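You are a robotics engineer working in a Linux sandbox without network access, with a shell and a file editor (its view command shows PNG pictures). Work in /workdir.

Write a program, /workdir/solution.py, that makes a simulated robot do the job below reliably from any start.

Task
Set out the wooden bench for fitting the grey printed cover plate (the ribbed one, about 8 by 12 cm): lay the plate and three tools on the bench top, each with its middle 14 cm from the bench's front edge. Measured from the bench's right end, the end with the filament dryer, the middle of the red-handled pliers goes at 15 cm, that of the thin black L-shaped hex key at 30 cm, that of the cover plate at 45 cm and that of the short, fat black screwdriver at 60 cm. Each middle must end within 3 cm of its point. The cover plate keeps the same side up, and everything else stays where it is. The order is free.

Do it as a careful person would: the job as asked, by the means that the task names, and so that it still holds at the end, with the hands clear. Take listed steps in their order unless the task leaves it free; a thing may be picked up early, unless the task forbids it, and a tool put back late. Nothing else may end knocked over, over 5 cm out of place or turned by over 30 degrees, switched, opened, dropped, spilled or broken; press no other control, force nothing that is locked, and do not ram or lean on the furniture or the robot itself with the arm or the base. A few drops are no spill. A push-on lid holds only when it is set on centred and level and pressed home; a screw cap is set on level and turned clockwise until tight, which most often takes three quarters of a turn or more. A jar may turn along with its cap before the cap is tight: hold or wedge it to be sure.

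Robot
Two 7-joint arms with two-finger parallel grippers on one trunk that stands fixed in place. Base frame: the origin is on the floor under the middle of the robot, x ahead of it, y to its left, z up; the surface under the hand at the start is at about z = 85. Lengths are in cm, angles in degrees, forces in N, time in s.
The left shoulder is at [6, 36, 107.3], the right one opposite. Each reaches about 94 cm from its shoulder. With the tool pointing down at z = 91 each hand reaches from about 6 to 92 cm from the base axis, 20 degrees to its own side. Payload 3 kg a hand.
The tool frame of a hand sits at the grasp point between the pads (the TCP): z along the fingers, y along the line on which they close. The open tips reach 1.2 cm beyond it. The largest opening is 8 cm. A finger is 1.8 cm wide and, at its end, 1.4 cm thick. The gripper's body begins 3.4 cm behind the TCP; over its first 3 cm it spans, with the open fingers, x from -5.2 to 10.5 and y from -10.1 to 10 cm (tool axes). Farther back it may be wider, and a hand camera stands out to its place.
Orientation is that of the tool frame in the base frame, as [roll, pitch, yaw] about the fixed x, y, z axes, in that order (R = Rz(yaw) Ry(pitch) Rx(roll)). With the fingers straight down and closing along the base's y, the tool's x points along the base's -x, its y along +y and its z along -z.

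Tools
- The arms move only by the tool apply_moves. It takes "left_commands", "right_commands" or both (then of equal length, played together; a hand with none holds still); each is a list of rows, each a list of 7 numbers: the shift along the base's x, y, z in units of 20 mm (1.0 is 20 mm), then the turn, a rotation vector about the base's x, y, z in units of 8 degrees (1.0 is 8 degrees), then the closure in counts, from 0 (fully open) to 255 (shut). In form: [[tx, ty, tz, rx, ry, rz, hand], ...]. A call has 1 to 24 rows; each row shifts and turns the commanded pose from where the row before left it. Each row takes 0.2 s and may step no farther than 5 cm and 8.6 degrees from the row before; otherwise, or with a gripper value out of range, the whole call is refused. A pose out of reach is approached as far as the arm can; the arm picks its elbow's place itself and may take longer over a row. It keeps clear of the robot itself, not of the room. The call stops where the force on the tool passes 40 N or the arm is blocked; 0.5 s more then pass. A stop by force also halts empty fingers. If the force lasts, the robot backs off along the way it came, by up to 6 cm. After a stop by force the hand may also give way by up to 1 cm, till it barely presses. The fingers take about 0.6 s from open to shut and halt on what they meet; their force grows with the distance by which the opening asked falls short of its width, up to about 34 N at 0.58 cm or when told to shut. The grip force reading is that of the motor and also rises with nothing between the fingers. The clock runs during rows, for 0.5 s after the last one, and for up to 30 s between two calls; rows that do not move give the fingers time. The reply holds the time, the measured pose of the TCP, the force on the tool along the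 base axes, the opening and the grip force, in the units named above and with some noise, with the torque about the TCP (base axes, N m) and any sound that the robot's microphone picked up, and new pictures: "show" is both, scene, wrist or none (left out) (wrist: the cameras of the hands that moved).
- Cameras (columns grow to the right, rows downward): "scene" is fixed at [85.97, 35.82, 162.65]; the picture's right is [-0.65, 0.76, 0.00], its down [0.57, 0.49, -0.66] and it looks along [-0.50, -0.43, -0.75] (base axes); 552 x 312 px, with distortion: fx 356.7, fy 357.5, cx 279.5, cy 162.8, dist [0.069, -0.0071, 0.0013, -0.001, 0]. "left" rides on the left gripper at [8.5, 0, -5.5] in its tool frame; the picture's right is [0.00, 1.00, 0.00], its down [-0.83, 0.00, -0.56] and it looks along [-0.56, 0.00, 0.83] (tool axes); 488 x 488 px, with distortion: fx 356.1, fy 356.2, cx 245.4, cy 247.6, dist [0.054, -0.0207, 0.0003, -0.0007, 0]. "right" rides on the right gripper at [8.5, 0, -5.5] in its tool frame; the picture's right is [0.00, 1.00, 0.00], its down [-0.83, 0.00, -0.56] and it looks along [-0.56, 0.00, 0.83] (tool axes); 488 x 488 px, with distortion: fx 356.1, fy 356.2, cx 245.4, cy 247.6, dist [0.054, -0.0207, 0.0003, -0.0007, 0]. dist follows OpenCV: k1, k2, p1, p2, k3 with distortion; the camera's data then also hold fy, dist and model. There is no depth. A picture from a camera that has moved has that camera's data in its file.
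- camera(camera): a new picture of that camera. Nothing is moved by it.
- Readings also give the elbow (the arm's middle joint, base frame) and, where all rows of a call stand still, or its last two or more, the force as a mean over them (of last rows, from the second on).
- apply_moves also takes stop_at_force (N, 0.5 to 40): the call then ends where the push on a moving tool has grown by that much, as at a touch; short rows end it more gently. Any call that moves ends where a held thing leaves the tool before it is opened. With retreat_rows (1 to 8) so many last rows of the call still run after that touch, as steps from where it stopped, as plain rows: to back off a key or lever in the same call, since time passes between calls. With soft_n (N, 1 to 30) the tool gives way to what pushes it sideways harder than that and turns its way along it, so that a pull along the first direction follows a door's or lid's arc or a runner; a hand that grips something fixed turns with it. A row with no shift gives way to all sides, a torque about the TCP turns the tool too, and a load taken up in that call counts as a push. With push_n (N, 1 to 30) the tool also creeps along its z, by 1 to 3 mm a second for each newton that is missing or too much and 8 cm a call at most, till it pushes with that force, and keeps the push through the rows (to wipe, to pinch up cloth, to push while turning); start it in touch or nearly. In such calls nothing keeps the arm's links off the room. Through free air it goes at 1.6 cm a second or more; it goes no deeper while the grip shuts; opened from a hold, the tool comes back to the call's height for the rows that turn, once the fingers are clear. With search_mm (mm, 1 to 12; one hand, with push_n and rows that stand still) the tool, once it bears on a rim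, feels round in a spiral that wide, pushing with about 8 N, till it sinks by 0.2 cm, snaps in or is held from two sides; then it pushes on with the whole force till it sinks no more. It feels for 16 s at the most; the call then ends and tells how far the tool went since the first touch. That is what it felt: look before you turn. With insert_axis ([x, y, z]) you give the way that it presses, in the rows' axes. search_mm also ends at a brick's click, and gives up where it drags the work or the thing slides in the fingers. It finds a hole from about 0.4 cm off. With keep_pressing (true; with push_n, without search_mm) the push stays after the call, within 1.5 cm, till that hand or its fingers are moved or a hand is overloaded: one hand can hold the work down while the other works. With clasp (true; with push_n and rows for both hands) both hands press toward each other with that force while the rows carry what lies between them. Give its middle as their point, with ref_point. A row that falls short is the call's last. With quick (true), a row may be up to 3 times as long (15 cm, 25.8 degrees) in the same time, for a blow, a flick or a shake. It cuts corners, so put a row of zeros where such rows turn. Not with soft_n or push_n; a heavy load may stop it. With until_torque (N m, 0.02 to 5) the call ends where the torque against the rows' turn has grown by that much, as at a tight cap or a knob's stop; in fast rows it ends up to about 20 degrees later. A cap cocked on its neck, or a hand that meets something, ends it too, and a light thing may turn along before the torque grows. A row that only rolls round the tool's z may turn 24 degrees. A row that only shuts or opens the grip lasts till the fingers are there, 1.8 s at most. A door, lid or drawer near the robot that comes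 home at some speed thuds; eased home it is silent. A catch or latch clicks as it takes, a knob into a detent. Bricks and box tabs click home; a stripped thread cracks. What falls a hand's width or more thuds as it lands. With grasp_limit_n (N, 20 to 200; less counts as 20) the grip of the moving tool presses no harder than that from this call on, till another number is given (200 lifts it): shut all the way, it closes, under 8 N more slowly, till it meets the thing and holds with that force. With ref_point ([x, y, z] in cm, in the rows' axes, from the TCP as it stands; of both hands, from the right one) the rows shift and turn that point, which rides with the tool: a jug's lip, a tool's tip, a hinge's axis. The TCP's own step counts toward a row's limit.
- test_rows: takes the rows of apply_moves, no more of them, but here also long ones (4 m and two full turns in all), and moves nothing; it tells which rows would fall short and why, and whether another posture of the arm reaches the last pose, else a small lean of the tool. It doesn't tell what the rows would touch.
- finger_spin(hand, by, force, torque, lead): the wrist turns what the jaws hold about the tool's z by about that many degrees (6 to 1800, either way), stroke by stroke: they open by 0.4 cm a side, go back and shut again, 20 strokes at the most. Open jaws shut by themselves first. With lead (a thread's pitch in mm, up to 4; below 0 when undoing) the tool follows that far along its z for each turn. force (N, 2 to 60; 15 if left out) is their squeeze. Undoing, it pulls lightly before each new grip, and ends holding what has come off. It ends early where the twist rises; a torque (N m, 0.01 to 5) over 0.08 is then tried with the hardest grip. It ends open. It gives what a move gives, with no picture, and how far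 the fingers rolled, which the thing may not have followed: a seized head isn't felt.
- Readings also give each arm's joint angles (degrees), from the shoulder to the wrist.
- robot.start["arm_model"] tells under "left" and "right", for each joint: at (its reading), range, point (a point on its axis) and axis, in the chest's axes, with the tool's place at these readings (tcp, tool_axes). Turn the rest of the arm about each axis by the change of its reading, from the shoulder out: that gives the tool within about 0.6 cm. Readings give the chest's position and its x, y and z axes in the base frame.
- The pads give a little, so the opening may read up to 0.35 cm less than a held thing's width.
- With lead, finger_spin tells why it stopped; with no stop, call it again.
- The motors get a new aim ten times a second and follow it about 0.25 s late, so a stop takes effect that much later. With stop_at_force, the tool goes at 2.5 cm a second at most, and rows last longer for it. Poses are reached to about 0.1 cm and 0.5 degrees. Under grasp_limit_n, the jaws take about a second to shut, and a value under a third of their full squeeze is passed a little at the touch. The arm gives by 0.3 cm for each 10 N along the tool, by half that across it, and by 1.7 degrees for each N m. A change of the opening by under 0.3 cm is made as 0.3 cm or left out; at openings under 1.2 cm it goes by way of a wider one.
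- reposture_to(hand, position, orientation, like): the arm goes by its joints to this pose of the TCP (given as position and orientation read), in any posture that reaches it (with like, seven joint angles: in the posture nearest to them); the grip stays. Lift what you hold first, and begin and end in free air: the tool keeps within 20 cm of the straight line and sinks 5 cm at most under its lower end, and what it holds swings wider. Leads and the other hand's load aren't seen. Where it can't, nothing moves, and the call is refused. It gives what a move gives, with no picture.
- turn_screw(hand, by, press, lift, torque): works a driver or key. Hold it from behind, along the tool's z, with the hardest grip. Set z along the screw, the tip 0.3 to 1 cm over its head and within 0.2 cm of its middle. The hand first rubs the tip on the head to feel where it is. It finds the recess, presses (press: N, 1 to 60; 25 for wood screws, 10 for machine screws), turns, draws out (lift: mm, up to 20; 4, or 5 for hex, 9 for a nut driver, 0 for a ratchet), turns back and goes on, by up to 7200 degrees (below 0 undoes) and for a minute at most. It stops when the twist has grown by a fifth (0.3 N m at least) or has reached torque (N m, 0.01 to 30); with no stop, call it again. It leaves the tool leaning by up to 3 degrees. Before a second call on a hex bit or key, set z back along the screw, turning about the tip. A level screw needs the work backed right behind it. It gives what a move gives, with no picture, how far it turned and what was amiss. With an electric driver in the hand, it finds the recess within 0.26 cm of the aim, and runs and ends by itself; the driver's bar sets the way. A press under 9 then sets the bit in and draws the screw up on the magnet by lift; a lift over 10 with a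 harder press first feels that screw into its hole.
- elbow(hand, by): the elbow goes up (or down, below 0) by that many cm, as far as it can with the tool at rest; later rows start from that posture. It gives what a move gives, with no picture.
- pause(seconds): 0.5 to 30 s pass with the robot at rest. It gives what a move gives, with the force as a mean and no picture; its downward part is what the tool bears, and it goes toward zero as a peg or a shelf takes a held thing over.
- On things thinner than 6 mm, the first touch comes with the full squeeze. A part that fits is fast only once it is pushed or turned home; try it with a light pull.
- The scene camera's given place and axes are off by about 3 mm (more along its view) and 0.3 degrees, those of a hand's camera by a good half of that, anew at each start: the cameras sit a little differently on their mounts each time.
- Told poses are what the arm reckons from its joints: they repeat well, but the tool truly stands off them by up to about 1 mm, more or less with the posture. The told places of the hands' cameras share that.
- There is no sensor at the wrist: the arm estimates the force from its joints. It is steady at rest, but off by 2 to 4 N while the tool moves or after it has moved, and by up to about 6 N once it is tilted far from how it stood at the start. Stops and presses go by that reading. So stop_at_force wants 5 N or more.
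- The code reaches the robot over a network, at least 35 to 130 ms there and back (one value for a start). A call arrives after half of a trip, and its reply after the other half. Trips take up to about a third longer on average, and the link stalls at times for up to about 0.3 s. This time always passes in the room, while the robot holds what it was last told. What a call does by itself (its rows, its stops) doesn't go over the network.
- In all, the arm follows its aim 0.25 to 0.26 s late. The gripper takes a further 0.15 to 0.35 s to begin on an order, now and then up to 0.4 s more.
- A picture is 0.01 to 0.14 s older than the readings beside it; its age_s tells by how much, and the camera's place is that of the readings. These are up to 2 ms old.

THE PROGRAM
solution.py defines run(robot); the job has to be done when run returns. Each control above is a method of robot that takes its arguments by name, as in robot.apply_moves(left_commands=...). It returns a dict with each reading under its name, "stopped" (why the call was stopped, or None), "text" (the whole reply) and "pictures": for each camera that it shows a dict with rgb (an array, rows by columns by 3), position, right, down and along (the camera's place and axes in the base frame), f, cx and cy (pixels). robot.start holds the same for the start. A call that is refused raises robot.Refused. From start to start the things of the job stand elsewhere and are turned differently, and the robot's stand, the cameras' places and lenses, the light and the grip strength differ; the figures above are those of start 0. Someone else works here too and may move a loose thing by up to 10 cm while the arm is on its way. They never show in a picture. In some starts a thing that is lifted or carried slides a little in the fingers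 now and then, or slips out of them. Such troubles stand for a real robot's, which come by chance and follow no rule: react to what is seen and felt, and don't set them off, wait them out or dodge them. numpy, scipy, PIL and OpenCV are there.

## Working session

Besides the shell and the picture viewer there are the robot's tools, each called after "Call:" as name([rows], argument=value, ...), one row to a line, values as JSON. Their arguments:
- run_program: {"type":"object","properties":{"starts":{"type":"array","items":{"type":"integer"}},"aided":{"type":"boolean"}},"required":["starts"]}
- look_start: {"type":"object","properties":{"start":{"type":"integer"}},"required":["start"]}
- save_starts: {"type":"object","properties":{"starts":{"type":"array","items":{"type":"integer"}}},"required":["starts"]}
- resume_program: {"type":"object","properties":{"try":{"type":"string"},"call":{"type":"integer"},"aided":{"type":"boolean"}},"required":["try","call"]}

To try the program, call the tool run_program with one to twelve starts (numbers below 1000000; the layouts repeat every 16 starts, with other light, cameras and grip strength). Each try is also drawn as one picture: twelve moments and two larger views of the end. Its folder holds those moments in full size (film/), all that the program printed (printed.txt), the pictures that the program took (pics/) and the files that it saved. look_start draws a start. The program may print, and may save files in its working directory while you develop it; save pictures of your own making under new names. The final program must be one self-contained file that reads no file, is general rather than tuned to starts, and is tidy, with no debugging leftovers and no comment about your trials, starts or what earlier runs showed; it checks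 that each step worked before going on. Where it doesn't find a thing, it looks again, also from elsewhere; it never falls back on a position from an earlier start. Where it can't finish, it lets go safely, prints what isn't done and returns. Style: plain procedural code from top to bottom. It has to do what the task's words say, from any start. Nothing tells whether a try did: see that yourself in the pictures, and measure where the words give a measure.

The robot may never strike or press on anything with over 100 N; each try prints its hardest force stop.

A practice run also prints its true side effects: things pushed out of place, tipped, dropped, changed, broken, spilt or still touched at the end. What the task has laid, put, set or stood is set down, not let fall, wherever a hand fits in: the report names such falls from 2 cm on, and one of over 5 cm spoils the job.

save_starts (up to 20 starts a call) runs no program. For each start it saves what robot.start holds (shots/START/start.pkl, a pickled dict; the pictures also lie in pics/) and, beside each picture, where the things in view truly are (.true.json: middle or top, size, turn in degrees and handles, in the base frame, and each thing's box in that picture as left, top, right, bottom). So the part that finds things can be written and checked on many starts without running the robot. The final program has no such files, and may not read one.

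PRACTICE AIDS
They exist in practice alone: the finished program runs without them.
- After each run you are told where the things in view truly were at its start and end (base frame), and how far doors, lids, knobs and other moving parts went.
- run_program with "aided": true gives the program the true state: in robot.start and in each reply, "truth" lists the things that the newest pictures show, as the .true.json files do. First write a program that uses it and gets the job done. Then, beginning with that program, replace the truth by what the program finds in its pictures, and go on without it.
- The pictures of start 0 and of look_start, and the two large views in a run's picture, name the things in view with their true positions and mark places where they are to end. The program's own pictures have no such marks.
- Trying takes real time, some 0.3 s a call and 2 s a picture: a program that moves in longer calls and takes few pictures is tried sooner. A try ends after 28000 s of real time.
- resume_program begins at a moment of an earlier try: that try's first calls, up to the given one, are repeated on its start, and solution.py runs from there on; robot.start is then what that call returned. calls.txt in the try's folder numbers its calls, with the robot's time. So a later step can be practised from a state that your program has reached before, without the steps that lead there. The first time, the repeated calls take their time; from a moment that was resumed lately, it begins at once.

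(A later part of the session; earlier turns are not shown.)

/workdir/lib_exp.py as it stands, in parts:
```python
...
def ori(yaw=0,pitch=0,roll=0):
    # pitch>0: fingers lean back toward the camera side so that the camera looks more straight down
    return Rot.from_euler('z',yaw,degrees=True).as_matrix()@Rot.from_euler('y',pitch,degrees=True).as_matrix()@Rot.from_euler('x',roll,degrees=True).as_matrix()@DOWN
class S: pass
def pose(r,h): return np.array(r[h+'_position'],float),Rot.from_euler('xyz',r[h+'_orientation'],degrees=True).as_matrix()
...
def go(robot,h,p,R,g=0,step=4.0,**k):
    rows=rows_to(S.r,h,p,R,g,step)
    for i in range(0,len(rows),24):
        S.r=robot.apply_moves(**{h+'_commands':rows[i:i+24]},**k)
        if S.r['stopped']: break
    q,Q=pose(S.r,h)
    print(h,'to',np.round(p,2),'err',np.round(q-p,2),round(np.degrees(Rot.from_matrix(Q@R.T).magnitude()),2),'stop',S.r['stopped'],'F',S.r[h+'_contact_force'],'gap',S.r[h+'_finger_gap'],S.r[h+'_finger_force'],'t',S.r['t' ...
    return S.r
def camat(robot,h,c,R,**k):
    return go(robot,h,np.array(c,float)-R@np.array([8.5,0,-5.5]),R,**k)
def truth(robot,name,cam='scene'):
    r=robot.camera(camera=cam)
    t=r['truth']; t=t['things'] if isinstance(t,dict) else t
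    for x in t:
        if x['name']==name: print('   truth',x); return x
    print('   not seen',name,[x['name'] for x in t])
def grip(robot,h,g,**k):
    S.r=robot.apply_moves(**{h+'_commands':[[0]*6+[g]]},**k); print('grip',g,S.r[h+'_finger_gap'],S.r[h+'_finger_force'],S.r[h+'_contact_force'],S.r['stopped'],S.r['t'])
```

View /workdir/runs/003_start0/film.png

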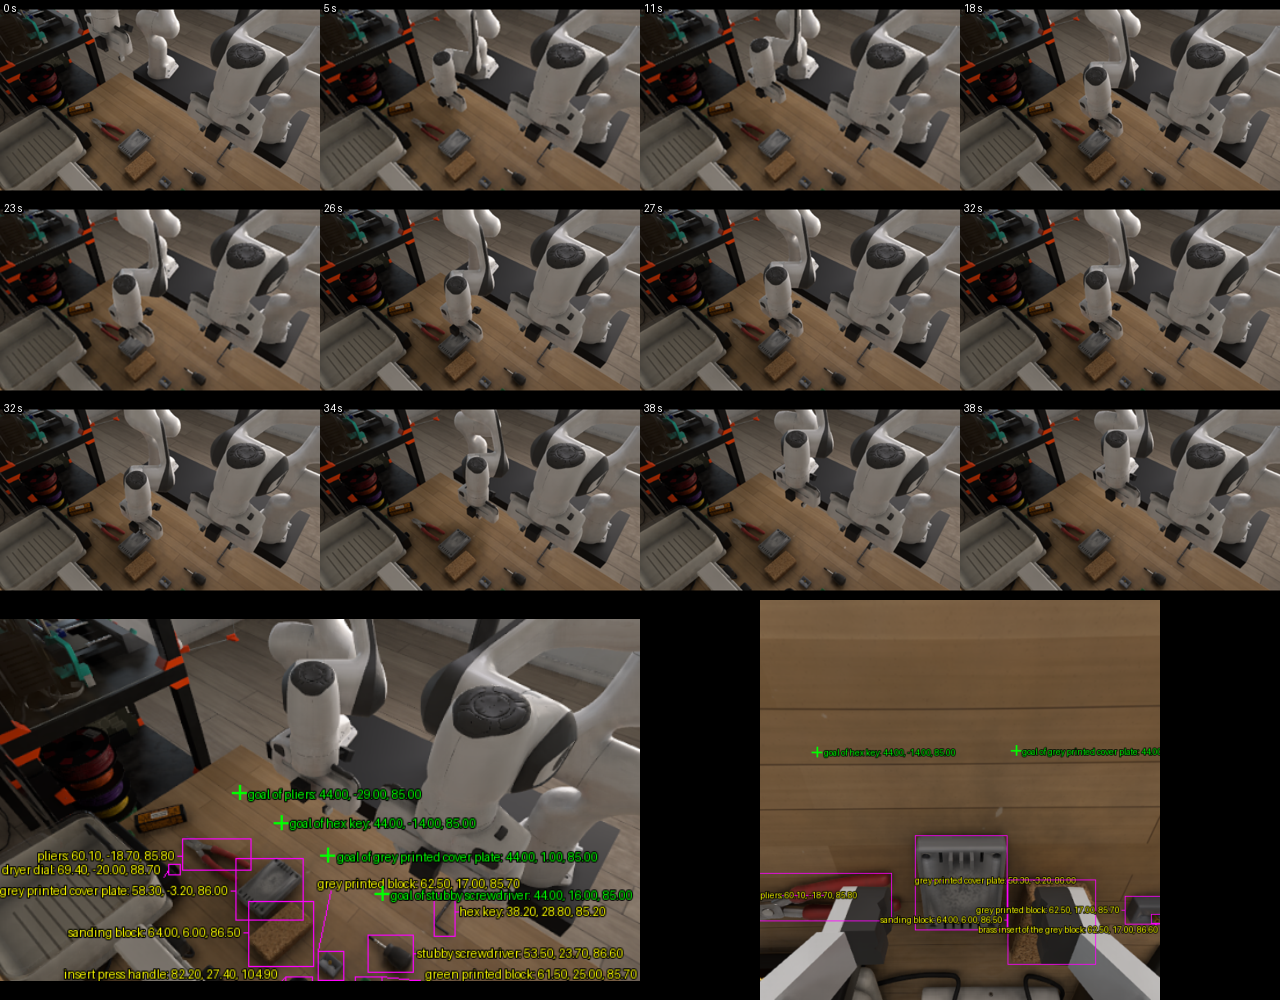

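```bash
cd /workdir; sed -i "s/'stop',S.r\['stopped'\]/'stop',(S.r['stopped'] or '')[:60]/; s/print('   truth',x)/print('   truth',x['name'],x['centre'],x['yaw'],x['tilt'],x.get('handles'))/" lib_exp.py; cp lib_exp.py solution.py; cat >> solution.py <<'E'
def run(robot):
    S.r=robot.start; h='right'; N='grey printed cover plate'
    t=truth(robot,N); c=np.array(t['centre']); R=ori(0,-15)
    go(robot,h,[c[0]-5,c[1],100],R,130)
    go(robot,h,[c[0]-1,c[1],90],R,130,show='wrist')
    t=truth(robot,N,h); c=np.array(t['centre'])
    go(robot,h,[c[0]-1,c[1],90],R,130)
    go(robot,h,[c[0]-1,c[1],86],R,130,step=.5,stop_at_force=5)
    p,_=pose(S.r,h)
    go(robot,h,p-[0,0,.25],R,130,show='wrist')
    truth(robot,N,h)
    go(robot,h,p-[8,0,.25],R,130,step=1,show='wrist')
    truth(robot,N,h)
    go(robot,h,p-[13,-4,.25],ori(15,-15),130,step=1,show='wrist')
    truth(robot,N,h)
    go(robot,h,p-[13,-4,-10],ori(0,0),130)
    truth(robot,N,h)
    N='pliers'
    t=truth(robot,N); c=np.array(t['centre']); R=ori(8,-15)
    go(robot,h,[c[0]-5,c[1],98],R,255,show='wrist')
    t=truth(robot,N,h); c=np.array(t['centre'])
    a=np.radians(t['yaw']); ax=np.array([np.cos(a),np.sin(a),0]); lat=np.array([-ax[1],ax[0],0])
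    q=c+lat*.67+ax*1.0
    go(robot,h,[q[0]-.3,q[1],90],R,255,show='wrist')
    go(robot,h,[q[0]-.3,q[1],86],R,255,step=.5,stop_at_force=5)
    p,_=pose(S.r,h)
    go(robot,h,p-[0,0,.25],R,255,show='wrist')
    truth(robot,N,h)
    go(robot,h,p-[6,0,.25],R,255,step=1,show='wrist')
    truth(robot,N,h)
    go(robot,h,p-[6,0,-10],R,30)
    t=truth(robot,N,h); c=np.array(t['centre'])
    a=np.radians(t['yaw']); ax=np.array([np.cos(a),np.sin(a),0]); lat=np.array([-ax[1],ax[0],0])
    q=c+lat*.67-ax*0.0; R=ori(t['yaw']+180)
    go(robot,h,[q[0],q[1],96],R,50,show='both'); print(S.r['right_joint angles'])
    go(robot,h,[q[0],q[1],86.35],R,50,step=.5,stop_at_force=5,show='both')
    grip(robot,h,255,show='wrist')
    truth(robot,N,h)
    go(robot,h,[q[0],q[1],89],R,255,step=1,show='both')
    truth(robot,N,h)
    go(robot,h,[44.7,-29,89],R,255,step=2,show='both')
    truth(robot,N,h)
    go(robot,h,[44.7,-29,86.3],R,255,step=.5,stop_at_force=5)
    grip(robot,h,50)
    go(robot,h,[44.7,-29,100],R,50,show='both')
    truth(robot,N,h)
E
```

```text
(no output)
```

Call:
run_program(starts=[0], aided=true)

```text
start 0: the program ran to its end; ended at 41 s after 37 calls; force stops 0; side effects: none; picture: runs/004_start0/film.png
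truly, at the start (base frame, cm): pliers middle [60.1, -18.7, 85.8], turned -82.0 degrees; finishing bench top top [58.0, 46.0, 85.0], turned -90.0 degrees; grey printed cover plate middle [58.3, -3.2, 86.0], turned 0.0 degrees; stubby screwdriver middle [53.5, 23.7, 86.6], turned -90.0 degrees; hex key middle [38.2, 28.8, 85.2], turned 0.0 degrees; brass insert of the green block middle [61.5, 25.0, 86.6], slid to 0.0 (shut 0.0, open 0.6); green printed block middle [61.5, 25.0, 85.7], turned -90.0 degrees; brass insert of the white block middle [62.0, 33.0, 86.6], slid to 0.0 (shut 0.0, open 0.6); brass insert of the grey block middle [62.5, 17.0, 86.6], slid to 0.0 (shut 0.0, open 0.6); white printed block middle [62.0, 33.0, 85.7], turned -90.0 degrees; grey printed block middle [62.5, 17.0, 85.7], turned -90.0 degrees; insert press handle middle [82.2, 27.4, 104.9], slid to -0.0 (shut 0.0, open 6.0); heater lead middle [81.9, 19.5, 106.5]; support scrap middle [59.5, 47.3, 86.0], turned -97.0 degrees; yellow scrap tray middle [62.5, 46.5, 87.0], turned 0.0 degrees; sanding block middle [64.0, 6.0, 86.5], turned -5.0 degrees
truly, at the end (base frame, cm): pliers middle [54.8, -19.3, 85.8], turned -110.0 degrees; finishing bench top top [58.0, 46.0, 85.0], turned -90.0 degrees; grey printed cover plate middle [45.0, 1.0, 86.0], turned 14.0 degrees; stubby screwdriver middle [53.5, 23.7, 86.6], turned -90.0 degrees; hex key middle [38.2, 28.8, 85.2], turned 0.0 degrees; orange desiccant cartridge middle [62.0, -36.0, 86.5], turned -30.0 degrees; brass insert of the green block middle [61.5, 25.0, 86.6], slid to 0.0 (shut 0.0, open 0.6); green printed block middle [61.5, 25.0, 85.7], turned -90.0 degrees; brass insert of the white block middle [62.0, 33.0, 86.6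], slid to 0.0 (shut 0.0, open 0.6); dryer dial middle [69.4, -20.0, 88.7], turned to -35.0 degrees (shut -35.0, open 35.0); brass insert of the grey block middle [62.5, 17.0, 86.6], slid to 0.0 (shut 0.0, open 0.6); white printed block middle [62.0, 33.0, 85.7], turned -90.0 degrees; grey printed block middle [62.5, 17.0, 85.7], turned -90.0 degrees; insert press handle middle [82.2, 27.4, 104.9], slid to -0.0 (shut 0.0, open 6.0); heater lead middle [81.9, 19.5, 106.5]; support scrap middle [59.5, 47.3, 86.0], turned -97.0 degrees
truly, parts that move: brass insert of the green block slides from 0 (shut) to 6 (open) mm: 0 at the start, 0 to 0 on the way, 0 at the end; brass insert of the white block slides from 0 (shut) to 6 (open) mm: 0 at the start, 0 to 0 on the way, 0 at the end; brass insert of the grey block slides from 0 (shut) to 6 (open) mm: 0 at the start, 0 to 0 on the way, 0 at the end; insert press handle slides from 0 (shut) to 60 (open) mm: -0 at the start, -0 to -0 on the way, -0 at the end; dryer dial turns from -35 (shut) to 35 (open) degrees: -35 at the start, -35 to -35 on the way, -35 at the end; insert press switch turns from -35 (shut) to 35 (open) degrees: -35 at the start, -35 to -35 on the way, -35 at the end; dryer lid turns from 0 (shut) to 100 (open) degrees: -0 at the start, -0 to -0 on the way, -0 at the end; dryer start key slides from 0 (shut) to 3 (open) mm: -0 at the start, -0 to -0 on the way, -0 at the end
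uth grey printed cover plate [50.5, -3.2, 86.0] 0.0 0 None
right to [44.28  0.89 88.08] err [ 0.06 -0.1   0.25] 0.14 stop  F [3.4, -3.2, 16.3] gap 3.95 1.2 t 12.3
   truth grey printed cover plate [45.3, 1.0, 86.0] 15.0 0 None
right to [44.28  0.89 98.33] err [-0.25 -0.01 -0.85] 0.83 stop  F [-0.3, 0.1, -1.1] gap 3.93 0.0 t 13.6
   truth grey printed cover plate [45.0, 1.0, 86.0] 14.0 0 None
   truth pliers [60.1, -18.7, 85.8] -82.0 1 [[60.2, -14.6, 85.7]]
right to [ 55.1 -18.7  98. ] err [0.01 0.08 0.08] 0.45 stop  F [-1.7, 0.7, -2.3] gap 0.0 25.1 t 16.2
   truth pliers [60.1, -18.7, 85.8] -82.0 1 [[60.2, -14.6, 85.7]]
right to [ 60.6 -19.6  90. ] err [-0.05 -0.    0.03] 0.22 stop  F [-1.0, -0.2, -1.0] gap 0.0 25.0 t 18.2
right to [ 60.6 -19.6  86. ] err [ 0.04 -0.07  1.62] 0.16 stop stopped in row 8 (right hand): the force on the tool changed F [-1.8, 1.7, -1.3] gap 0.0 25.1 t 20.2
right to [ 60.64 -19.67  87.37] err [0.   0.01 0.08] 0.23 stop  F [-2.4, 0.6, -1.4] gap 0.0 25.3 t 21.0
   truth pliers [59.9, -18.7, 85.8] -83.0 1 [[60.2, -14.6, 85.7]]
right to [ 54.64 -19.67  87.37] err [-0.03  0.03  0.06] 0.36 stop  F [1.7, 1.5, 2.1] gap 0.0 25.3 t 23.0
   truth pliers [54.0, -18.9, 85.8] -110.0 1 [[56.1, -15.4, 85.7]]
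right to [ 54.64 -19.67  97.62] err [ 0.06  0.01 -0.13] 0.14 stop  F [-1.4, 1.0, -0.8] gap 7.1 0.1 t 24.9
   truth pliers [53.9, -18.9, 85.8] -110.0 1 [[55.9, -15.4, 85.7]]
right to [ 54.53 -19.13  96.  ] err [ 0.   -0.06 -0.06] 0.37 stop  F [-0.9, 1.0, 0.0] gap 6.4 0.1 t 27.1
[4.4, 2.9, 14.7, 133.1, -1.2, 43.8, -50.3]
right to [ 54.53 -19.13  86.35] err [ 0.02 -0.06  1.3 ] 0.32 stop stopped in row 19 (right hand): the force on the tool change F [-1.6, 0.6, -1.2] gap 6.4 0.0 t 31.6
grip 255 0.0 26.1 [-1.0, 0.4, -0.8] None 33.1
   truth pliers [54.8, -19.3, 85.8] -110.0 1 [[56.8, -15.8, 85.7]]
right to [ 54.53 -19.13  89.  ] err [ 0.    0.08 -0.08] 0.33 stop  F [-1.4, 0.1, -2.3] gap 0.0 26.2 t 34.1
   truth pliers [54.8, -19.3, 85.8] -110.0 1 [[56.8, -15.8, 85.7]]
right to [ 44.7 -29.   89. ] err [ 0.03 -0.02 -0.05] 0.3 stop  F [-0.4, 1.5, -1.0] gap 0.0 26.5 t 36.1
   truth pliers [54.8, -19.3, 85.8] -110.0 1 [[56.8, -15.8, 85.7]]
right to [ 44.7 -29.   86.3] err [0.03 0.   0.05] 0.25 stop  F [-1.4, 1.6, -1.4] gap 0.0 26.2 t 37.9
grip 50 6.42 0.1 [-1.4, 1.6, -1.6] None 39.3
right to [ 44.7 -29.  100. ] err [-0.06 -0.04 -0.08] 0.22 stop  F [-1.0, 1.2, -0.5] gap 6.42 0.0 t 40.6
   truth pliers [54.8, -19.3, 85.8] -110.0 1 [[56.8, -15.8, 85.7]]
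```

```bash
cd /workdir; head -14 runs/004_start0/printed.txt; ls runs/004_start0/pics/*right.png; cat > mp.py <<'E'
import sys,cv2,numpy as np
out=sys.argv[1]; nc=int(sys.argv[2]); sc=float(sys.argv[3]); ims=[]
for f in sys.argv[4:]:
    im=cv2.imread(f); im=cv2.resize(im,None,fx=sc,fy=sc,interpolation=cv2.INTER_CUBIC if sc>1 else cv2.INTER_AREA); cv2.putText(im,f.split('/')[-1],(5,15),0,.5,(0,255,255),1); ims.append(im)
H=max(i.shape[0] for i in ims);W=max(i.shape[1] for i in ims)
ims=[cv2.copyMakeBorder(i,0,H-i.shape[0],0,W-i.shape[1],0) for i in ims]
while len(ims)%nc: ims.append(ims[0]*0)
cv2.imwrite(out,np.vstack([np.hstack(ims[i:i+nc]) for i in range(0,len(ims),nc)]))
E
python3 mp.py viz/a.png 5 0.75 $(ls runs/004_start0/pics/*right.png | tail -n +2 | head -20)
```

```text
   truth grey printed cover plate [58.3, -3.2, 86.0] 0.0 0 None
right to [ 53.3  -3.2 100. ] err [-0.02  0.02  0.11] 0.0 stop  F [0.0, 1.2, -0.6] gap 3.93 0.1 t 2.8
right to [57.3 -3.2 90. ] err [ 0.01 -0.04 -0.13] 0.0 stop  F [-1.3, 0.6, 0.5] gap 3.93 0.1 t 4.7
   truth grey printed cover plate [58.3, -3.2, 86.0] 0.0 0 None
right to [57.3 -3.2 90. ] err [ 0.09  0.05 -0.03] 0.0 stop  F [-1.3, 0.2, 0.1] gap 3.93 0.1 t 5.5
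right to [57.3 -3.2 86. ] err [-0.02  0.09  2.33] 0.1 stop stopped in row 5 (right hand): the force on the tool changed F [-2.3, 1.5, 0.5] gap 3.93 0.2 t 7.1
right to [57.28 -3.11 88.08] err [ 0.04 -0.02  0.25] 0.14 stop  F [-3.4, 0.2, 5.6] gap 3.93 0.0 t 7.8
   truth grey printed cover plate [58.3, -3.2, 86.0] 0.0 0 None
right to [49.28 -3.11 88.08] err [0.2  0.01 0.28] 0.32 stop  F [3.2, 1.0, 10.1] gap 3.93 0.0 t 10.2
   truth grey printed cover plate [50.5, -3.2, 86.0] 0.0 0 None
right to [44.28  0.89 88.08] err [ 0.06 -0.1   0.25] 0.14 stop  F [3.4, -3.2, 16.3] gap 3.95 1.2 t 12.3
   truth grey printed cover plate [45.3, 1.0, 86.0] 15.0 0 None
right to [44.28  0.89 98.33] err [-0.25 -0.01 -0.85] 0.83 stop  F [-0.3, 0.1, -1.1] gap 3.93 0.0 t 13.6
   truth grey printed cover plate [45.0, 1.0, 86.0] 14.0 0 None
runs/004_start0/pics/000_right.png
runs/004_start0/pics/003_right.png
runs/004_start0/pics/004_right.png
runs/004_start0/pics/008_right.png
runs/004_start0/pics/009_right.png
runs/004_start0/pics/010_right.png
runs/004_start0/pics/011_right.png
runs/004_start0/pics/012_right.png
runs/004_start0/pics/014_right.png
runs/004_start0/pics/016_right.png
runs/004_start0/pics/018_right.png
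runs/004_start0/pics/019_right.png
runs/004_start0/pics/020_right.png
runs/004_start0/pics/023_right.png
runs/004_start0/pics/024_right.png
runs/004_start0/pics/025_right.png
runs/004_start0/pics/026_right.png
runs/004_start0/pics/028_right.png
runs/004_start0/pics/029_right.png
runs/004_start0/pics/030_right.png
runs/004_start0/pics/031_right.png
runs/004_start0/pics/032_right.png
runs/004_start0/pics/033_right.png
runs/004_start0/pics/034_right.png
runs/004_start0/pics/035_right.png
runs/004_start0/pics/036_right.png
runs/004_start0/pics/039_right.png
runs/004_start0/pics/040_right.png
```

View /workdir/viz/a.png

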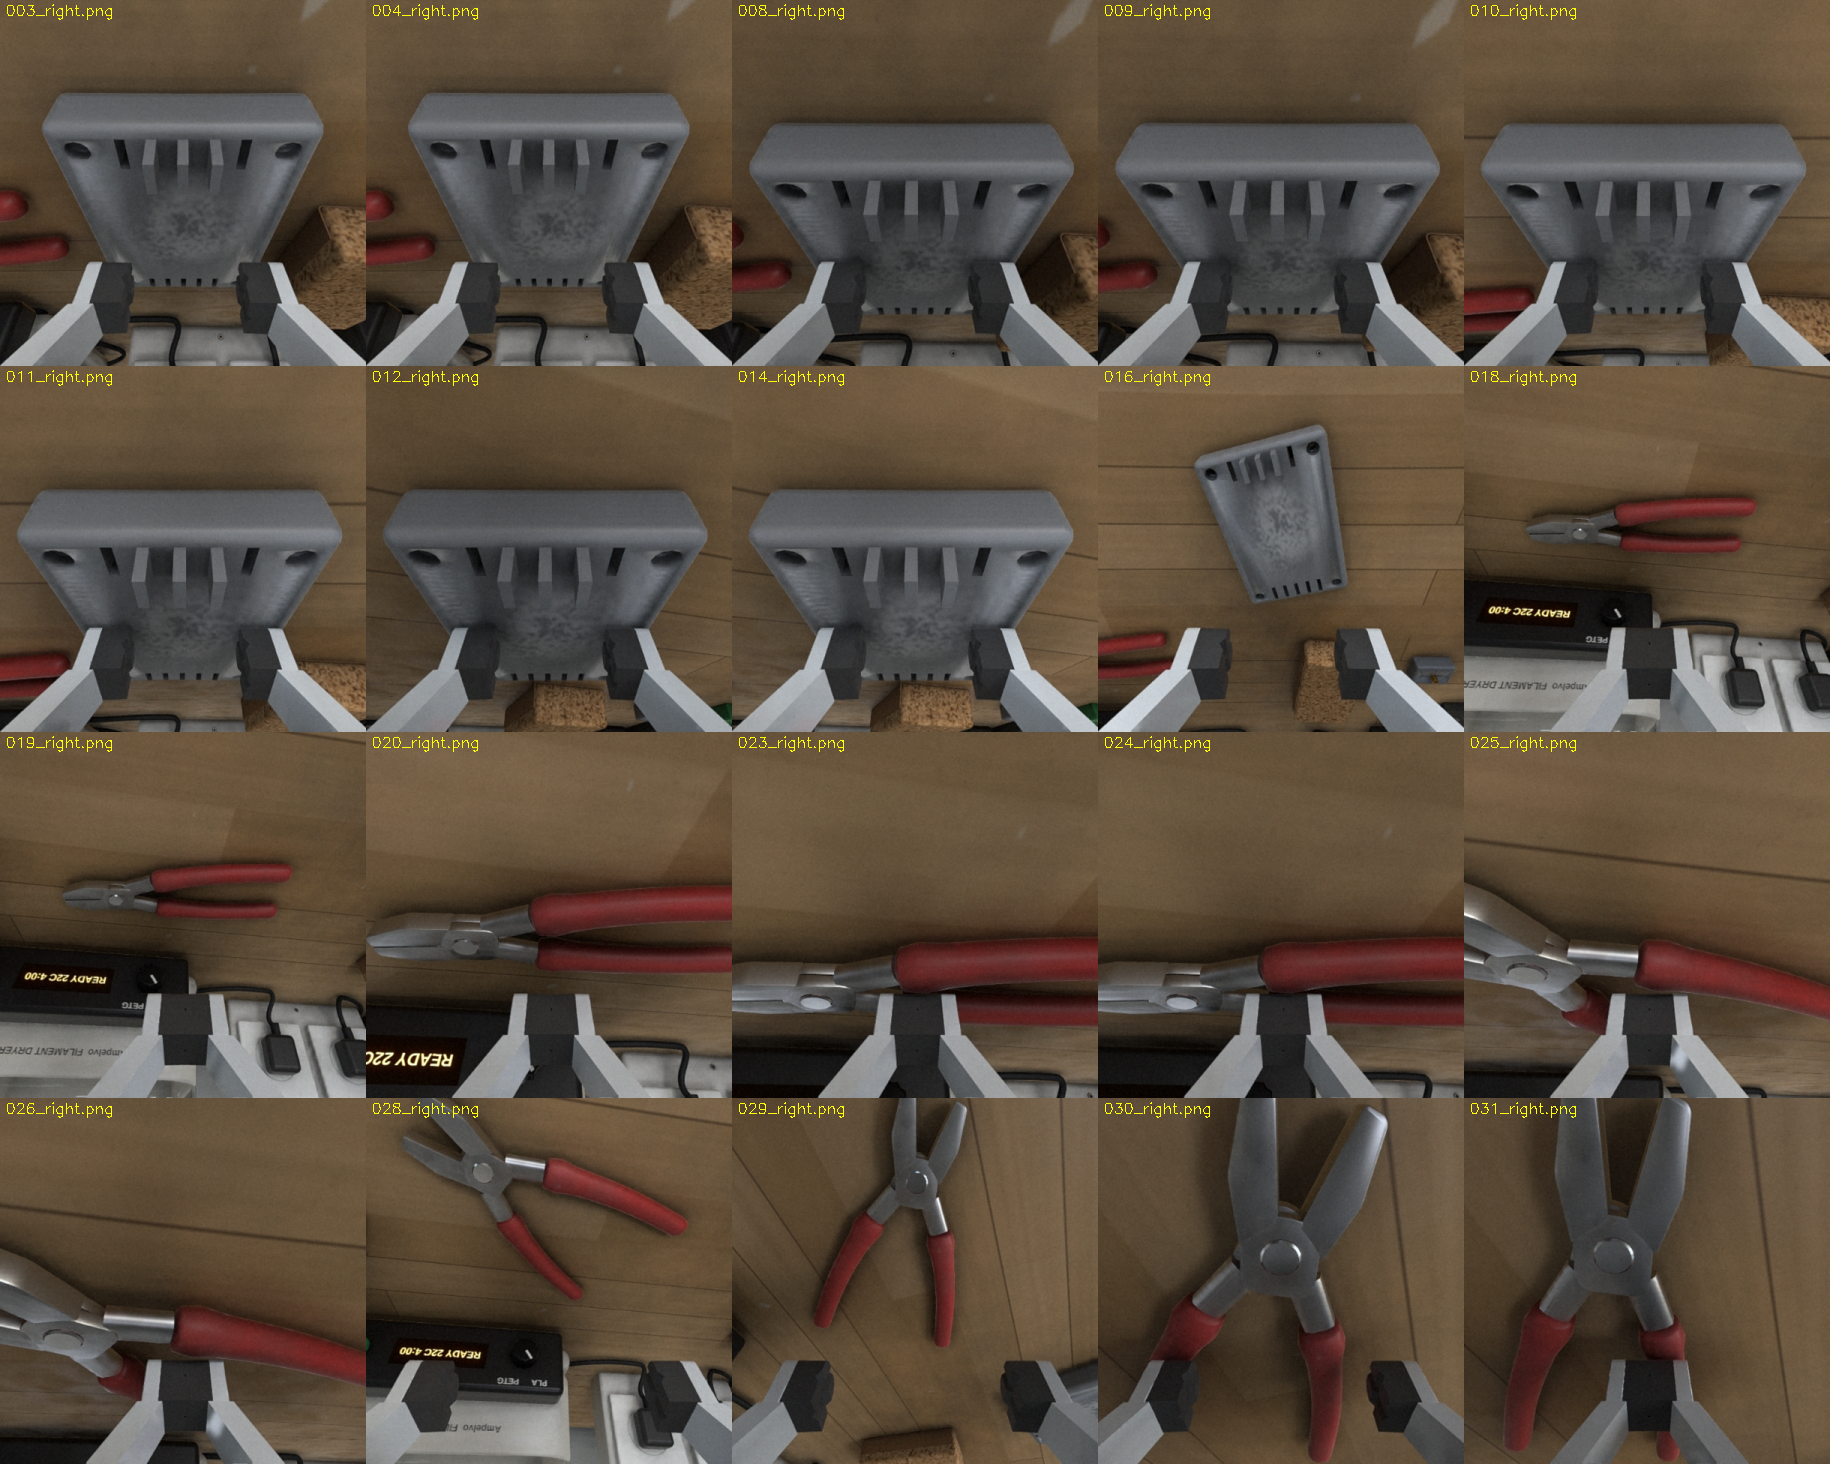

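```bash
cd /workdir; cat >> lib_exp.py <<'E'
def by(robot,h,d,g,step=1.,**k):
    d=np.array(d,float); n=int(max(1,np.ceil(np.linalg.norm(d)/step)))
    S.r=robot.apply_moves(**{h+'_commands':[list(d/n/2)+[0,0,0,g]]*n},**k)
    print(h,'by',d,S.r[h+'_position'],S.r[h+'_contact_force'],S.r[h+'_finger_gap'],(S.r['stopped'] or '')[:60],S.r['t'])
def frame(t):
    a=np.radians(t['yaw']); ax=np.array([np.cos(a),np.sin(a),0]); return np.array(t['centre']),ax,np.array([-ax[1],ax[0],0])
E
cp lib_exp.py solution.py; cat >> solution.py <<'E'
def run(robot):
    S.r=robot.start; h='right'; P=[]
    def snap(h,name):
        r=robot.camera(camera=h); P.append((name,r['pictures'][h]))
    r=robot.test_rows(right_commands=[[10,10,-8,0,0,0,0],[10,0,0,0,0,0,0],[0,0,0,0,0,-15,0]]); print({k:v for k,v in r.items()})
    r=robot.test_rows(right_commands=[[5,5,-8,0,0,0,0]]); print({k:v for k,v in r.items()})
    r=robot.test_rows(right_commands=[[0,25,2,0,0,0,0]]); print({k:v for k,v in r.items()})
    camat(robot,'right',[45,-20,115],ori(0,-60)); snap('right','up1')
    camat(robot,'right',[45,-20,125],ori(0,-60)); snap('right','up2')
    camat(robot,'right',[50,-20,115],ori(0,0))
    camat(robot,'left',[45,20,115],ori(0,-60)); snap('left','up3')
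    camat(robot,'left',[45,20,125],ori(0,-60)); snap('left','up4')
    camat(robot,'left',[40,36,120],ori(0,0))
    pickle.dump(P,open('P.pkl','wb'))
    N='pliers'
    t=truth(robot,N); c,ax,lat=frame(t); R=ori(0,-20)
    go(robot,h,[c[0]-5,c[1],98],R,255,show='wrist')
    t=truth(robot,N,h); c,ax,lat=frame(t)
    q=c+lat*(.67+1.65)-ax*.5
    go(robot,h,[q[0]-.4,q[1],90],R,255,show='wrist')
    go(robot,h,[q[0]-.4,q[1],86],R,255,step=.5,stop_at_force=5,show='both')
    by(robot,h,[0,0,-.3],255)
    truth(robot,N,h)
    by(robot,h,[-4,0,0],255)
    truth(robot,N,h)
    by(robot,h,[-6,0,0],255)
    truth(robot,N,h)
    by(robot,h,[0,0,10],255,step=2)
    t=truth(robot,N,h); c,ax,lat=frame(t)
    q=c+lat*.67-ax*0.5; R=ori(t['yaw']+180)
    go(robot,h,[q[0],q[1],92],R,30,show='both'); print(S.r['right_joint angles'])
    go(robot,h,[q[0],q[1],86.4],R,30,step=.5,stop_at_force=5,show='both')
    grip(robot,h,255,show='wrist')
    truth(robot,N,h)
    by(robot,h,[0,0,1.5],255)
    truth(robot,N,h)
    go(robot,h,[59.7,-29,87.9],R,255,step=2,show='both')
    truth(robot,N,h)
    go(robot,h,[59.7,-29,86.3],R,255,step=.5,stop_at_force=5)
    grip(robot,h,50)
    go(robot,h,[59.7,-29,100],R,50,show='both')
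    truth(robot,N,h)
    go(robot,h,[45,-36,115],ori(),0)
    h='left'; N='hex key'
    t=truth(robot,N); c,ax,lat=frame(t); R=ori(t['yaw'],-12)
    go(robot,h,[c[0],c[1],98],R,160,show='wrist')
    t=truth(robot,N,h); c,ax,lat=frame(t); q=c-lat*1.55+ax*1
    go(robot,h,[q[0],q[1],88],R,160)
    go(robot,h,[q[0],q[1],85.9],R,160,step=.5,stop_at_force=5)
    by(robot,h,[0,0,.05],160)
    grip(robot,h,255,show='wrist')
    by(robot,h,[0,0,1.5],255)
    truth(robot,N,h)
    R=ori(-40,-12)
    go(robot,h,[58,-15.5,87.9],R,255,step=2,show='both')
    truth(robot,N,h)
    go(robot,h,[58,-15.5,86.0],R,255,step=.5,stop_at_force=5)
    grip(robot,h,160)
    by(robot,h,[0,0,10],160,step=2)
    truth(robot,N,h)
    N='stubby screwdriver'
    t=truth(robot,N); c,ax,lat=frame(t); R=ori(t['yaw'],0)
    go(robot,h,[c[0],c[1],98],R,90,show='wrist')
    t=truth(robot,N,h); c,ax,lat=frame(t); q=c-ax*2.5
    go(robot,h,[q[0],q[1],91],R,90)
    go(robot,h,[q[0],q[1],86.7],R,90,step=.5,stop_at_force=5)
    grip(robot,h,255,show='wrist')
    by(robot,h,[0,0,1.5],255)
    truth(robot,N,h)
    go(robot,h,[59,18.5,88.2],R,255,step=2,show='both')
    go(robot,h,[59,18.5,86.5],R,255,step=.5,stop_at_force=5)
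    grip(robot,h,90)
    by(robot,h,[0,0,10],90,step=2)
    truth(robot,N,h)
E
```

```text
(no output)
```

Call:
run_program(starts=[5], aided=true)

```text
start 5: the program ran to its end; ended at 75 s after 67 calls; force stops 0; side effects: none; picture: runs/005_start5/film.png
truly, at the start (base frame, cm): pliers middle [79.5, -21.3, 85.8], turned -82.0 degrees; finishing bench top top [73.0, 46.0, 85.0], turned -90.0 degrees; grey printed cover plate middle [71.7, -3.2, 86.0], turned 0.0 degrees; stubby screwdriver middle [70.0, 22.3, 86.6], turned -90.0 degrees; hex key middle [55.0, 29.2, 85.2], turned 0.0 degrees; brass insert of the green block middle [76.5, 25.0, 86.6], slid to 0.0 (shut 0.0, open 0.6); green printed block middle [76.5, 25.0, 85.7], turned -90.0 degrees; orange desiccant cartridge middle [77.0, -36.0, 86.5], turned -30.0 degrees; brass insert of the white block middle [77.0, 33.0, 86.6], slid to 0.0 (shut 0.0, open 0.6); brass insert of the grey block middle [77.5, 17.0, 86.6], slid to 0.0 (shut 0.0, open 0.6); white printed block middle [77.0, 33.0, 85.7], turned -90.0 degrees; grey printed block middle [77.5, 17.0, 85.7], turned -90.0 degrees; dryer dial middle [84.4, -20.0, 88.7], turned to -35.0 degrees (shut -35.0, open 35.0); dryer start key middle [84.6, -35.0, 88.8], slid to -0.0 (shut 0.0, open 0.3); support scrap middle [74.5, 47.3, 86.0], turned -97.0 degrees; sanding block middle [79.0, 6.0, 86.5], turned -5.0 degrees
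truly, at the end (base frame, cm): pliers middle [72.4, -21.7, 85.8], turned -103.0 degrees; finishing bench top top [73.0, 46.0, 85.0], turned -90.0 degrees; grey printed cover plate middle [71.7, -3.2, 86.0], turned 0.0 degrees; stubby screwdriver middle [59.1, 16.0, 86.6], turned -91.0 degrees; hex key middle [58.2, -13.6, 85.2], turned -40.0 degrees; grey printed block middle [77.5, 17.0, 85.7], turned -90.0 degrees; green printed block middle [76.5, 25.0, 85.7], turned -90.0 degrees; white printed block middle [77.0, 33.0, 85.7], turned -90.0 degrees; sanding block middle [79.0, 6.0, 86.5], turned -5.0 degrees; insert press switch middle [90.2, 16.8, 87.3], turned to -35.0 degrees (shut -35.0, open 35.0); support scrap middle [74.5, 47.3, 86.0], turned -97.0 degrees; yellow scrap tray middle [77.5, 46.5, 87.0], turned 0.0 degrees; support scrap middle [77.5, 46.5, 86.0], turned -88.0 degrees; insert press plug middle [94.7, 5.5, 92.5], turned -90.0 degrees; heater lead middle [96.9, 19.5, 106.5]; insert press cord middle [95.9, 8.9, 86.1]
truly, parts that move: brass insert of the green block slides from 0 (shut) to 6 (open) mm: 0 at the start, 0 to 0 on the way, 0 at the end; brass insert of the white block slides from 0 (shut) to 6 (open) mm: 0 at the start, 0 to 0 on the way, 0 at the end; brass insert of the grey block slides from 0 (shut) to 6 (open) mm: 0 at the start, 0 to 0 on the way, 0 at the end; dryer dial turns from -35 (shut) to 35 (open) degrees: -35 at the start, -35 to -35 on the way, -35 at the end; dryer start key slides from 0 (shut) to 3 (open) mm: -0 at the start, -0 to -0 on the way, -0 at the end; dryer lid turns from 0 (shut) to 100 (open) degrees: -0 at the start, -0 to -0 on the way, -0 at the end; insert press switch turns from -35 (shut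) to 35 (open) degrees: -35 at the start, -35 to -35 on the way, -35 at the end
iers [72.4, -21.7, 85.8] -103.0 1 [[74.0, -18.0, 85.7]]
right to [ 45 -36 115] err [-0.09  0.05 -0.02] 0.0 stop  F [1.8, -1.0, -1.8] gap 7.98 0.0 t 41.3
   truth hex key [55.0, 29.2, 85.2] 0.0 0 [[54.1, 27.7, 85.2]]
left to [55.  29.2 98. ] err [-0.09  0.    0.05] 0.23 stop  F [0.7, 1.1, 0.5] gap 3.02 0.0 t 43.0
   truth hex key [55.0, 29.2, 85.2] 0.0 0 [[54.1, 27.7, 85.2]]
left to [56.   27.65 88.  ] err [-0.02 -0.01 -0.02] 0.45 stop  F [-0.1, 0.3, -0.4] gap 3.02 0.0 t 44.4
left to [56.   27.65 85.9 ] err [ 0.01 -0.03  0.47] 0.36 stop stopped in row 5 (left hand): the force on the tool changed  F [0.9, 0.3, 0.0] gap 3.02 0.0 t 46.1
left by [0.   0.   0.05] [56.02, 27.62, 86.37] [1.0, 0.1, 0.4] 3.02  46.9
grip 255 0.47 40.5 [1.0, 0.3, 0.1] None 48.1
left by [0.  0.  1.5] [56.0, 27.64, 87.87] [1.0, 0.4, -0.4] 0.47  49.2
   truth hex key [55.0, 29.2, 86.8] 0.0 0 [[54.0, 27.7, 86.8]]
left to [ 58.  -15.5  87.9] err [0.02 0.02 0.03] 0.44 stop  F [0.9, 1.1, -0.8] gap 0.47 39.5 t 54.3
   truth hex key [58.3, -13.6, 86.8] -40.0 1 [[56.6, -14.1, 86.8]]
left to [ 58.  -15.5  86. ] err [ 0.   -0.05  0.38] 0.36 stop stopped in row 4 (left hand): the force on the tool changed  F [0.8, 0.8, -0.8] gap 0.47 40.3 t 56.1
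grip 160 2.96 0.0 [0.2, 1.0, -0.5] None 57.4
left by [ 0.  0. 10.] [57.98, -15.45, 96.35] [0.9, -0.2, -1.6] 2.96  59.0
   truth hex key [58.2, -13.6, 85.2] -40.0 0 [[56.4, -14.1, 85.2]]
   truth stubby screwdriver [70.0, 22.3, 86.6] -90.0 0 [[70.0, 24.9, 86.6]]
left to [70.  22.3 98. ] err [-0.02  0.04  0.09] 0.46 stop  F [-1.0, 0.5, -0.5] gap 5.15 0.1 t 61.8
   truth stubby screwdriver [70.0, 22.3, 86.6] -90.0 0 [[70.0, 24.9, 86.6]]
left to [70.  24.8 91. ] err [ 0.02 -0.04 -0.02] 0.33 stop  F [-0.9, -0.5, -0.2] gap 5.15 0.0 t 63.0
left to [70.  24.8 86.7] err [-0.01 -0.02 -0.03] 0.24 stop  F [-1.5, 1.6, 0.6] gap 5.15 0.1 t 65.4
grip 255 3.48 40.1 [-1.1, 1.3, 0.6] None 67.1
left by [0.  0.  1.5] [69.98, 24.78, 88.1] [-1.1, 0.5, -1.9] 3.48  68.1
   truth stubby screwdriver [70.0, 22.3, 88.1] -90.0 0 [[70.0, 24.9, 88.1]]
left to [59.  18.5 88.2] err [0.04 0.02 0.01] 0.14 stop  F [0.4, 0.3, -1.3] gap 3.48 39.9 t 70.3
left to [59.  18.5 86.5] err [0.01 0.   0.13] 0.22 stop stopped in row 4 (left hand): the force on the tool changed  F [0.6, 0.8, 1.3] gap 3.48 39.6 t 72.1
grip 90 5.17 0.1 [0.6, 0.6, 1.6] None 73.3
left by [ 0.  0. 10.] [58.93, 18.48, 96.61] [0.3, 0.0, -1.6] 5.17  74.9
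   truth stubby screwdriver [59.1, 16.0, 86.6] -91.0 0 [[59.1, 18.6, 86.6]]
```

```bash
cd /workdir; head -50 runs/005_start5/printed.txt | cut -c1-1200; python3 mp.py viz/a.png 5 0.75 $(ls runs/005_start5/pics/*right.png | tail -n +2 | head -17) $(ls runs/005_start5/pics/*left.png | tail -n +2 | head -2)
```

```text
{'stopped': None, 'text': 'right hand would fall short: row 2, 3 (row 2: the arm is stretched; short by 9.8 cm and 0.0 degrees; no clear posture reaches the last pose from here)', 'right hand would fall short': 'row 2, 3 (row 2: the arm is stretched; short by 9.8 cm and 0.0 degrees; no clear posture reaches the last pose from here)', 'truth': [{'name': 'pliers', 'centre': [79.5, -21.3, 85.8], 'size': [17.3, 4.0, 1.6], 'yaw': -82.0, 'tilt': 1, 'foot_top_z': [84.8, 86.7], 'handles': [[79.6, -17.2, 85.7]]}, {'name': 'finishing bench top', 'top': [73.0, 46.0, 85.0], 'size': [176.0, 52.0], 'yaw': -90.0}, {'name': 'grey printed cover plate', 'centre': [71.7, -3.2, 86.0], 'size': [12.0, 8.0, 2.0], 'yaw': 0.0, 'tilt': 0, 'foot_top_z': [85.0, 87.0]}, {'name': 'stubby screwdriver', 'centre': [70.0, 22.3, 86.6], 'size': [9.5, 3.6, 3.3], 'yaw': -90.0, 'tilt': 0, 'foot_top_z': [85.0, 88.3], 'handles': [[70.0, 24.9, 86.6]]}, {'name': 'hex key', 'centre': [55.0, 29.2, 85.2], 'size': [9.5, 3.6, 0.5], 'yaw': 0.0, 'tilt': 0, 'foot_top_z': [85.0, 85.5], 'handles': [[54.1, 27.7, 85.2]]}, {'name': 'brass insert of the green block', 'centre': [76.5, 25.0, 86.6], 'moves': 'slides', 'axis': [0.0, 0.0, -1.
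{'stopped': None, 'text': 'every row is in reach', 'every row is in reach': '', 'truth': [{'name': 'pliers', 'centre': [79.5, -21.3, 85.8], 'size': [17.3, 4.0, 1.6], 'yaw': -82.0, 'tilt': 1, 'foot_top_z': [84.8, 86.7], 'handles': [[79.6, -17.2, 85.7]]}, {'name': 'finishing bench top', 'top': [73.0, 46.0, 85.0], 'size': [176.0, 52.0], 'yaw': -90.0}, {'name': 'grey printed cover plate', 'centre': [71.7, -3.2, 86.0], 'size': [12.0, 8.0, 2.0], 'yaw': 0.0, 'tilt': 0, 'foot_top_z': [85.0, 87.0]}, {'name': 'stubby screwdriver', 'centre': [70.0, 22.3, 86.6], 'size': [9.5, 3.6, 3.3], 'yaw': -90.0, 'tilt': 0, 'foot_top_z': [85.0, 88.3], 'handles': [[70.0, 24.9, 86.6]]}, {'name': 'hex key', 'centre': [55.0, 29.2, 85.2], 'size': [9.5, 3.6, 0.5], 'yaw': 0.0, 'tilt': 0, 'foot_top_z': [85.0, 85.5], 'handles': [[54.1, 27.7, 85.2]]}, {'name': 'brass insert of the green block', 'centre': [76.5, 25.0, 86.6], 'moves': 'slides', 'axis': [0.0, 0.0, -1.0], 'now': 0.0, 'shut_open': [0.0, 0.6]}, {'name': 'green printed block', 'centre': [76.5, 25.0, 85.7], 'size': [4.0, 3.0, 1.4], 'yaw': -90.0, 'tilt': 0, 'foot_top_z': [85.0, 86.4]}, {'name': 'orange desiccant cartridge', 'centre': [77.0, -36.0, 86.5], 'si
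{'stopped': None, 'text': 'right hand would fall short: row 1 (row 1: the arm would meet the other arm; short by 12.3 cm and 0.0 degrees; no clear posture reaches the last pose from here; it does with the tool turned by [30.0, 0.0, 0.0] degrees about the base axes)', 'right hand would fall short': 'row 1 (row 1: the arm would meet the other arm; short by 12.3 cm and 0.0 degrees; no clear posture reaches the last pose from here; it does with the tool turned by [30.0, 0.0, 0.0] degrees about the base axes)', 'truth': [{'name': 'pliers', 'centre': [79.5, -21.3, 85.8], 'size': [17.3, 4.0, 1.6], 'yaw': -82.0, 'tilt': 1, 'foot_top_z': [84.8, 86.7], 'handles': [[79.6, -17.2, 85.7]]}, {'name': 'finishing bench top', 'top': [73.0, 46.0, 85.0], 'size': [176.0, 52.0], 'yaw': -90.0}, {'name': 'grey printed cover plate', 'centre': [71.7, -3.2, 86.0], 'size': [12.0, 8.0, 2.0], 'yaw': 0.0, 'tilt': 0, 'foot_top_z': [85.0, 87.0]}, {'name': 'stubby screwdriver', 'centre': [70.0, 22.3, 86.6], 'size': [9.5, 3.6, 3.3], 'yaw': -90.0, 'tilt': 0, 'foot_top_z': [85.0, 88.3], 'handles': [[70.0, 24.9, 86.6]]}, {'name': 'hex key', 'centre': [55.0, 29.2, 85.2], 'size': [9.5, 3.6, 0.5], 'yaw': 0.0, 'tilt': 0, '
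right to [ 54.01 -20.   119.61] err [ 0.01 -0.09 -0.  ] 0.21 stop  F [0.6, -3.2, 1.8] gap 8.01 0.0 t 2.5
right to [ 54.01 -20.   129.61] err [-0.01  0.11  0.02] 0.35 stop  F [1.6, -2.7, 4.3] gap 8.01 0.2 t 3.9
right to [ 58.5 -20.  109.5] err [-0.06 -0.01 -0.08] 0.36 stop  F [1.1, 0.1, 0.7] gap 8.01 0.0 t 6.3
left to [ 54.01  20.   119.61] err [-0.06  0.01  0.03] 0.1 stop  F [1.6, 0.3, -4.1] gap 8.01 0.1 t 8.5
left to [ 54.01  20.   129.61] err [-0.   -0.07  0.01] 0.28 stop  F [3.1, 0.9, -2.7] gap 8.01 0.1 t 9.8
left to [ 48.5  36.  114.5] err [-0.04  0.03 -0.02] 0.45 stop  F [-1.2, -0.4, -0.3] gap 8.01 0.0 t 12.2
   truth pliers [79.5, -21.3, 85.8] -82.0 1 [[79.6, -17.2, 85.7]]
right to [ 74.5 -21.3  98. ] err [-0.01  0.01  0.14] 0.22 stop  F [-0.2, -1.2, 1.7] gap 0.0 30.5 t 13.9
   truth pliers [79.5, -21.3, 85.8] -82.0 1 [[79.6, -17.2, 85.7]]
right to [ 81.33 -20.48  90.  ] err [ 0.05 -0.02 -0.12] 0.35 stop  F [-1.9, -2.6, 3.1] gap 0.0 31.3 t 15.4
right to [ 81.33 -20.48  86.  ] err [0.05 0.03 1.86] 0.46 stop stopped in row 7 (right hand): the force on the tool changed F [-1.2, -0.6, 3.3] gap 0.0 30.7 t 17.4
right by [ 0.   0.  -0.3] [81.37, -20.46, 87.81] [-2.6, -0.6, 8.3] 0.0  18.2
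   truth pliers [79.5, -21.3, 85.8] -82.0 1 [[79.6, -17.2, 85.7]]
right by [-4.  0.  0.] [77.31, -20.46, 87.59] [1.7, 0.3, 0.7] 0.0  19.8
   truth pliers [76.9, -21.3, 85.8] -92.0 1 [[77.8, -17.3, 85.7]]
right by [-6.  0.  0.] [71.38, -20.5, 87.59] [1.5, -1.6, 2.1] 0.0  21.7
   truth pliers [71.0, -21.4, 85.8] -102.0 1 [[72.6, -17.6, 85.7]]
right by [ 0.  0. 10.] [71.36, -20.52, 97.47] [1.2, -0.5, -0.8] 0.0  23.4
   truth pliers [71.0, -21.4, 85.8] -102.0 1 [[72.6, -17.6, 85.7]]
right to [ 71.76 -21.05  92.  ] err [ 0.04  0.   -0.05] 0.0 stop  F [-1.2, -1.6, -0.6] gap 7.07 0.1 t 26.4
[-6.6, 33.4, 22.5, 96.8, -15.4, 52.8, -56.0]
right to [ 71.76 -21.05  86.4 ] err [0.09 0.05 1.32] 0.33 stop stopped in row 11 (right hand): the force on the tool change F [1.3, 0.4, 1.2] gap 7.07 0.0 t 29.2
grip 255 0.0 27.6 [-2.3, 0.5, 2.8] None 30.9
   truth pliers [72.4, -21.7, 85.8] -103.0 1 [[74.0, -18.0, 85.7]]
right by [0.  0.  1.5] [71.8, -21.09, 89.22] [-1.3, -0.8, -0.5] 0.0  32.0
   truth pliers [72.4, -21.7, 85.8] -103.0 1 [[74.0, -18.0, 85.7]]
right to [ 59.7 -29.   87.9] err [ 0.02 -0.03  0.04] 0.33 stop  F [-0.9, 1.3, -0.9] gap 0.0 27.2 t 34.4
   truth pliers [72.4, -21.7, 85.8] -103.0 1 [[74.0, -18.0, 85.7]]
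right to [ 59.7 -29.   86.3] err [-0.03  0.07  0.02] 0.41 stop  F [-1.0, -1.1, 0.4] gap 0.0 27.3 t 35.9
grip 50 6.47 0.0 [-1.8, 1.1, 0.0] None 37.1
right to [ 59.7 -29.  100. ] err [ 0.05 -0.02 -0.03] 0.1 stop  F [-0.3, 1.0, -0.3] gap 6.47 0.1 t 38.5
   truth pliers [72.4, -21.7, 85.8] -103.0 1 [[74.0, -18.0, 85.7]]
right to [ 45 -36 115] err [-0.09  0.05 -0.02] 0.0 stop  F [1.8, -1.0, -1.8] gap 7.98 0.0 t 41.3
   truth hex key [55.0, 29.2, 85.2] 0.0 0 [[54.1, 27.7, 85.2]]
left to [55.  29.2 98. ] err [-0.09  0.    0.05] 0.23 stop  F [0.7, 1.1, 0.5] gap 3.02 0.0 t 43.0
   truth hex key [55.0, 29.2, 85.2] 0.0 0 [[54.1, 27.7, 85.2]]
left to [56.   27.65 88.  ] err [-0.02 -0.01 -0.02] 0.45 stop  F [-0.1, 0.3, -0.4] gap 3.02 0.0 t 44.4
left to [56.   27.65 85.9 ] err [ 0.01 -0.03  0.47] 0.36 stop stopped in row 5 (left hand): the force on the tool changed  F [0.9, 0.3, 0.0] gap 3.02 0.0 t 46.1
left by [0.   0.   0.05] [56.02, 27.62, 86.37] [1.0, 0.1, 0.4] 3.02  46.9
grip 255 0.47 40.5 [1.0, 0.3, 0.1] None 48.1
left by [0.  0.  1.5] [56.0, 27.64, 87.87] [1.0, 0.4, -0.4] 0.47  49.2
   truth hex key [55.0, 29.2, 86.8] 0.0 0 [[54.0, 27.7, 86.8]]
left to [ 58.  -15.5  87.9] err [0.02 0.02 0.03] 0.44 stop  F [0.9, 1.1, -0.8] gap 0.47 39.5 t 54.3
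   truth hex key [58.3, -13.6, 86.8] -40.0 1 [[56.6, -14.1, 86.8]]
left to [ 58.  -15.5  86. ] err [ 0.   -0.05  0.38] 0.36 stop stopped in row 4 (left hand): the force on the tool changed  F [0.8, 0.8, -0.8] gap 0.47 40.3 t 56.1
grip 160 2.96 0.0 [0.2, 1.0, -0.5] None 57.4
left by [ 0.  0. 10.] [57.98, -15.45, 96.35] [0.9, -0.2, -1.6] 2.96  59.0
```

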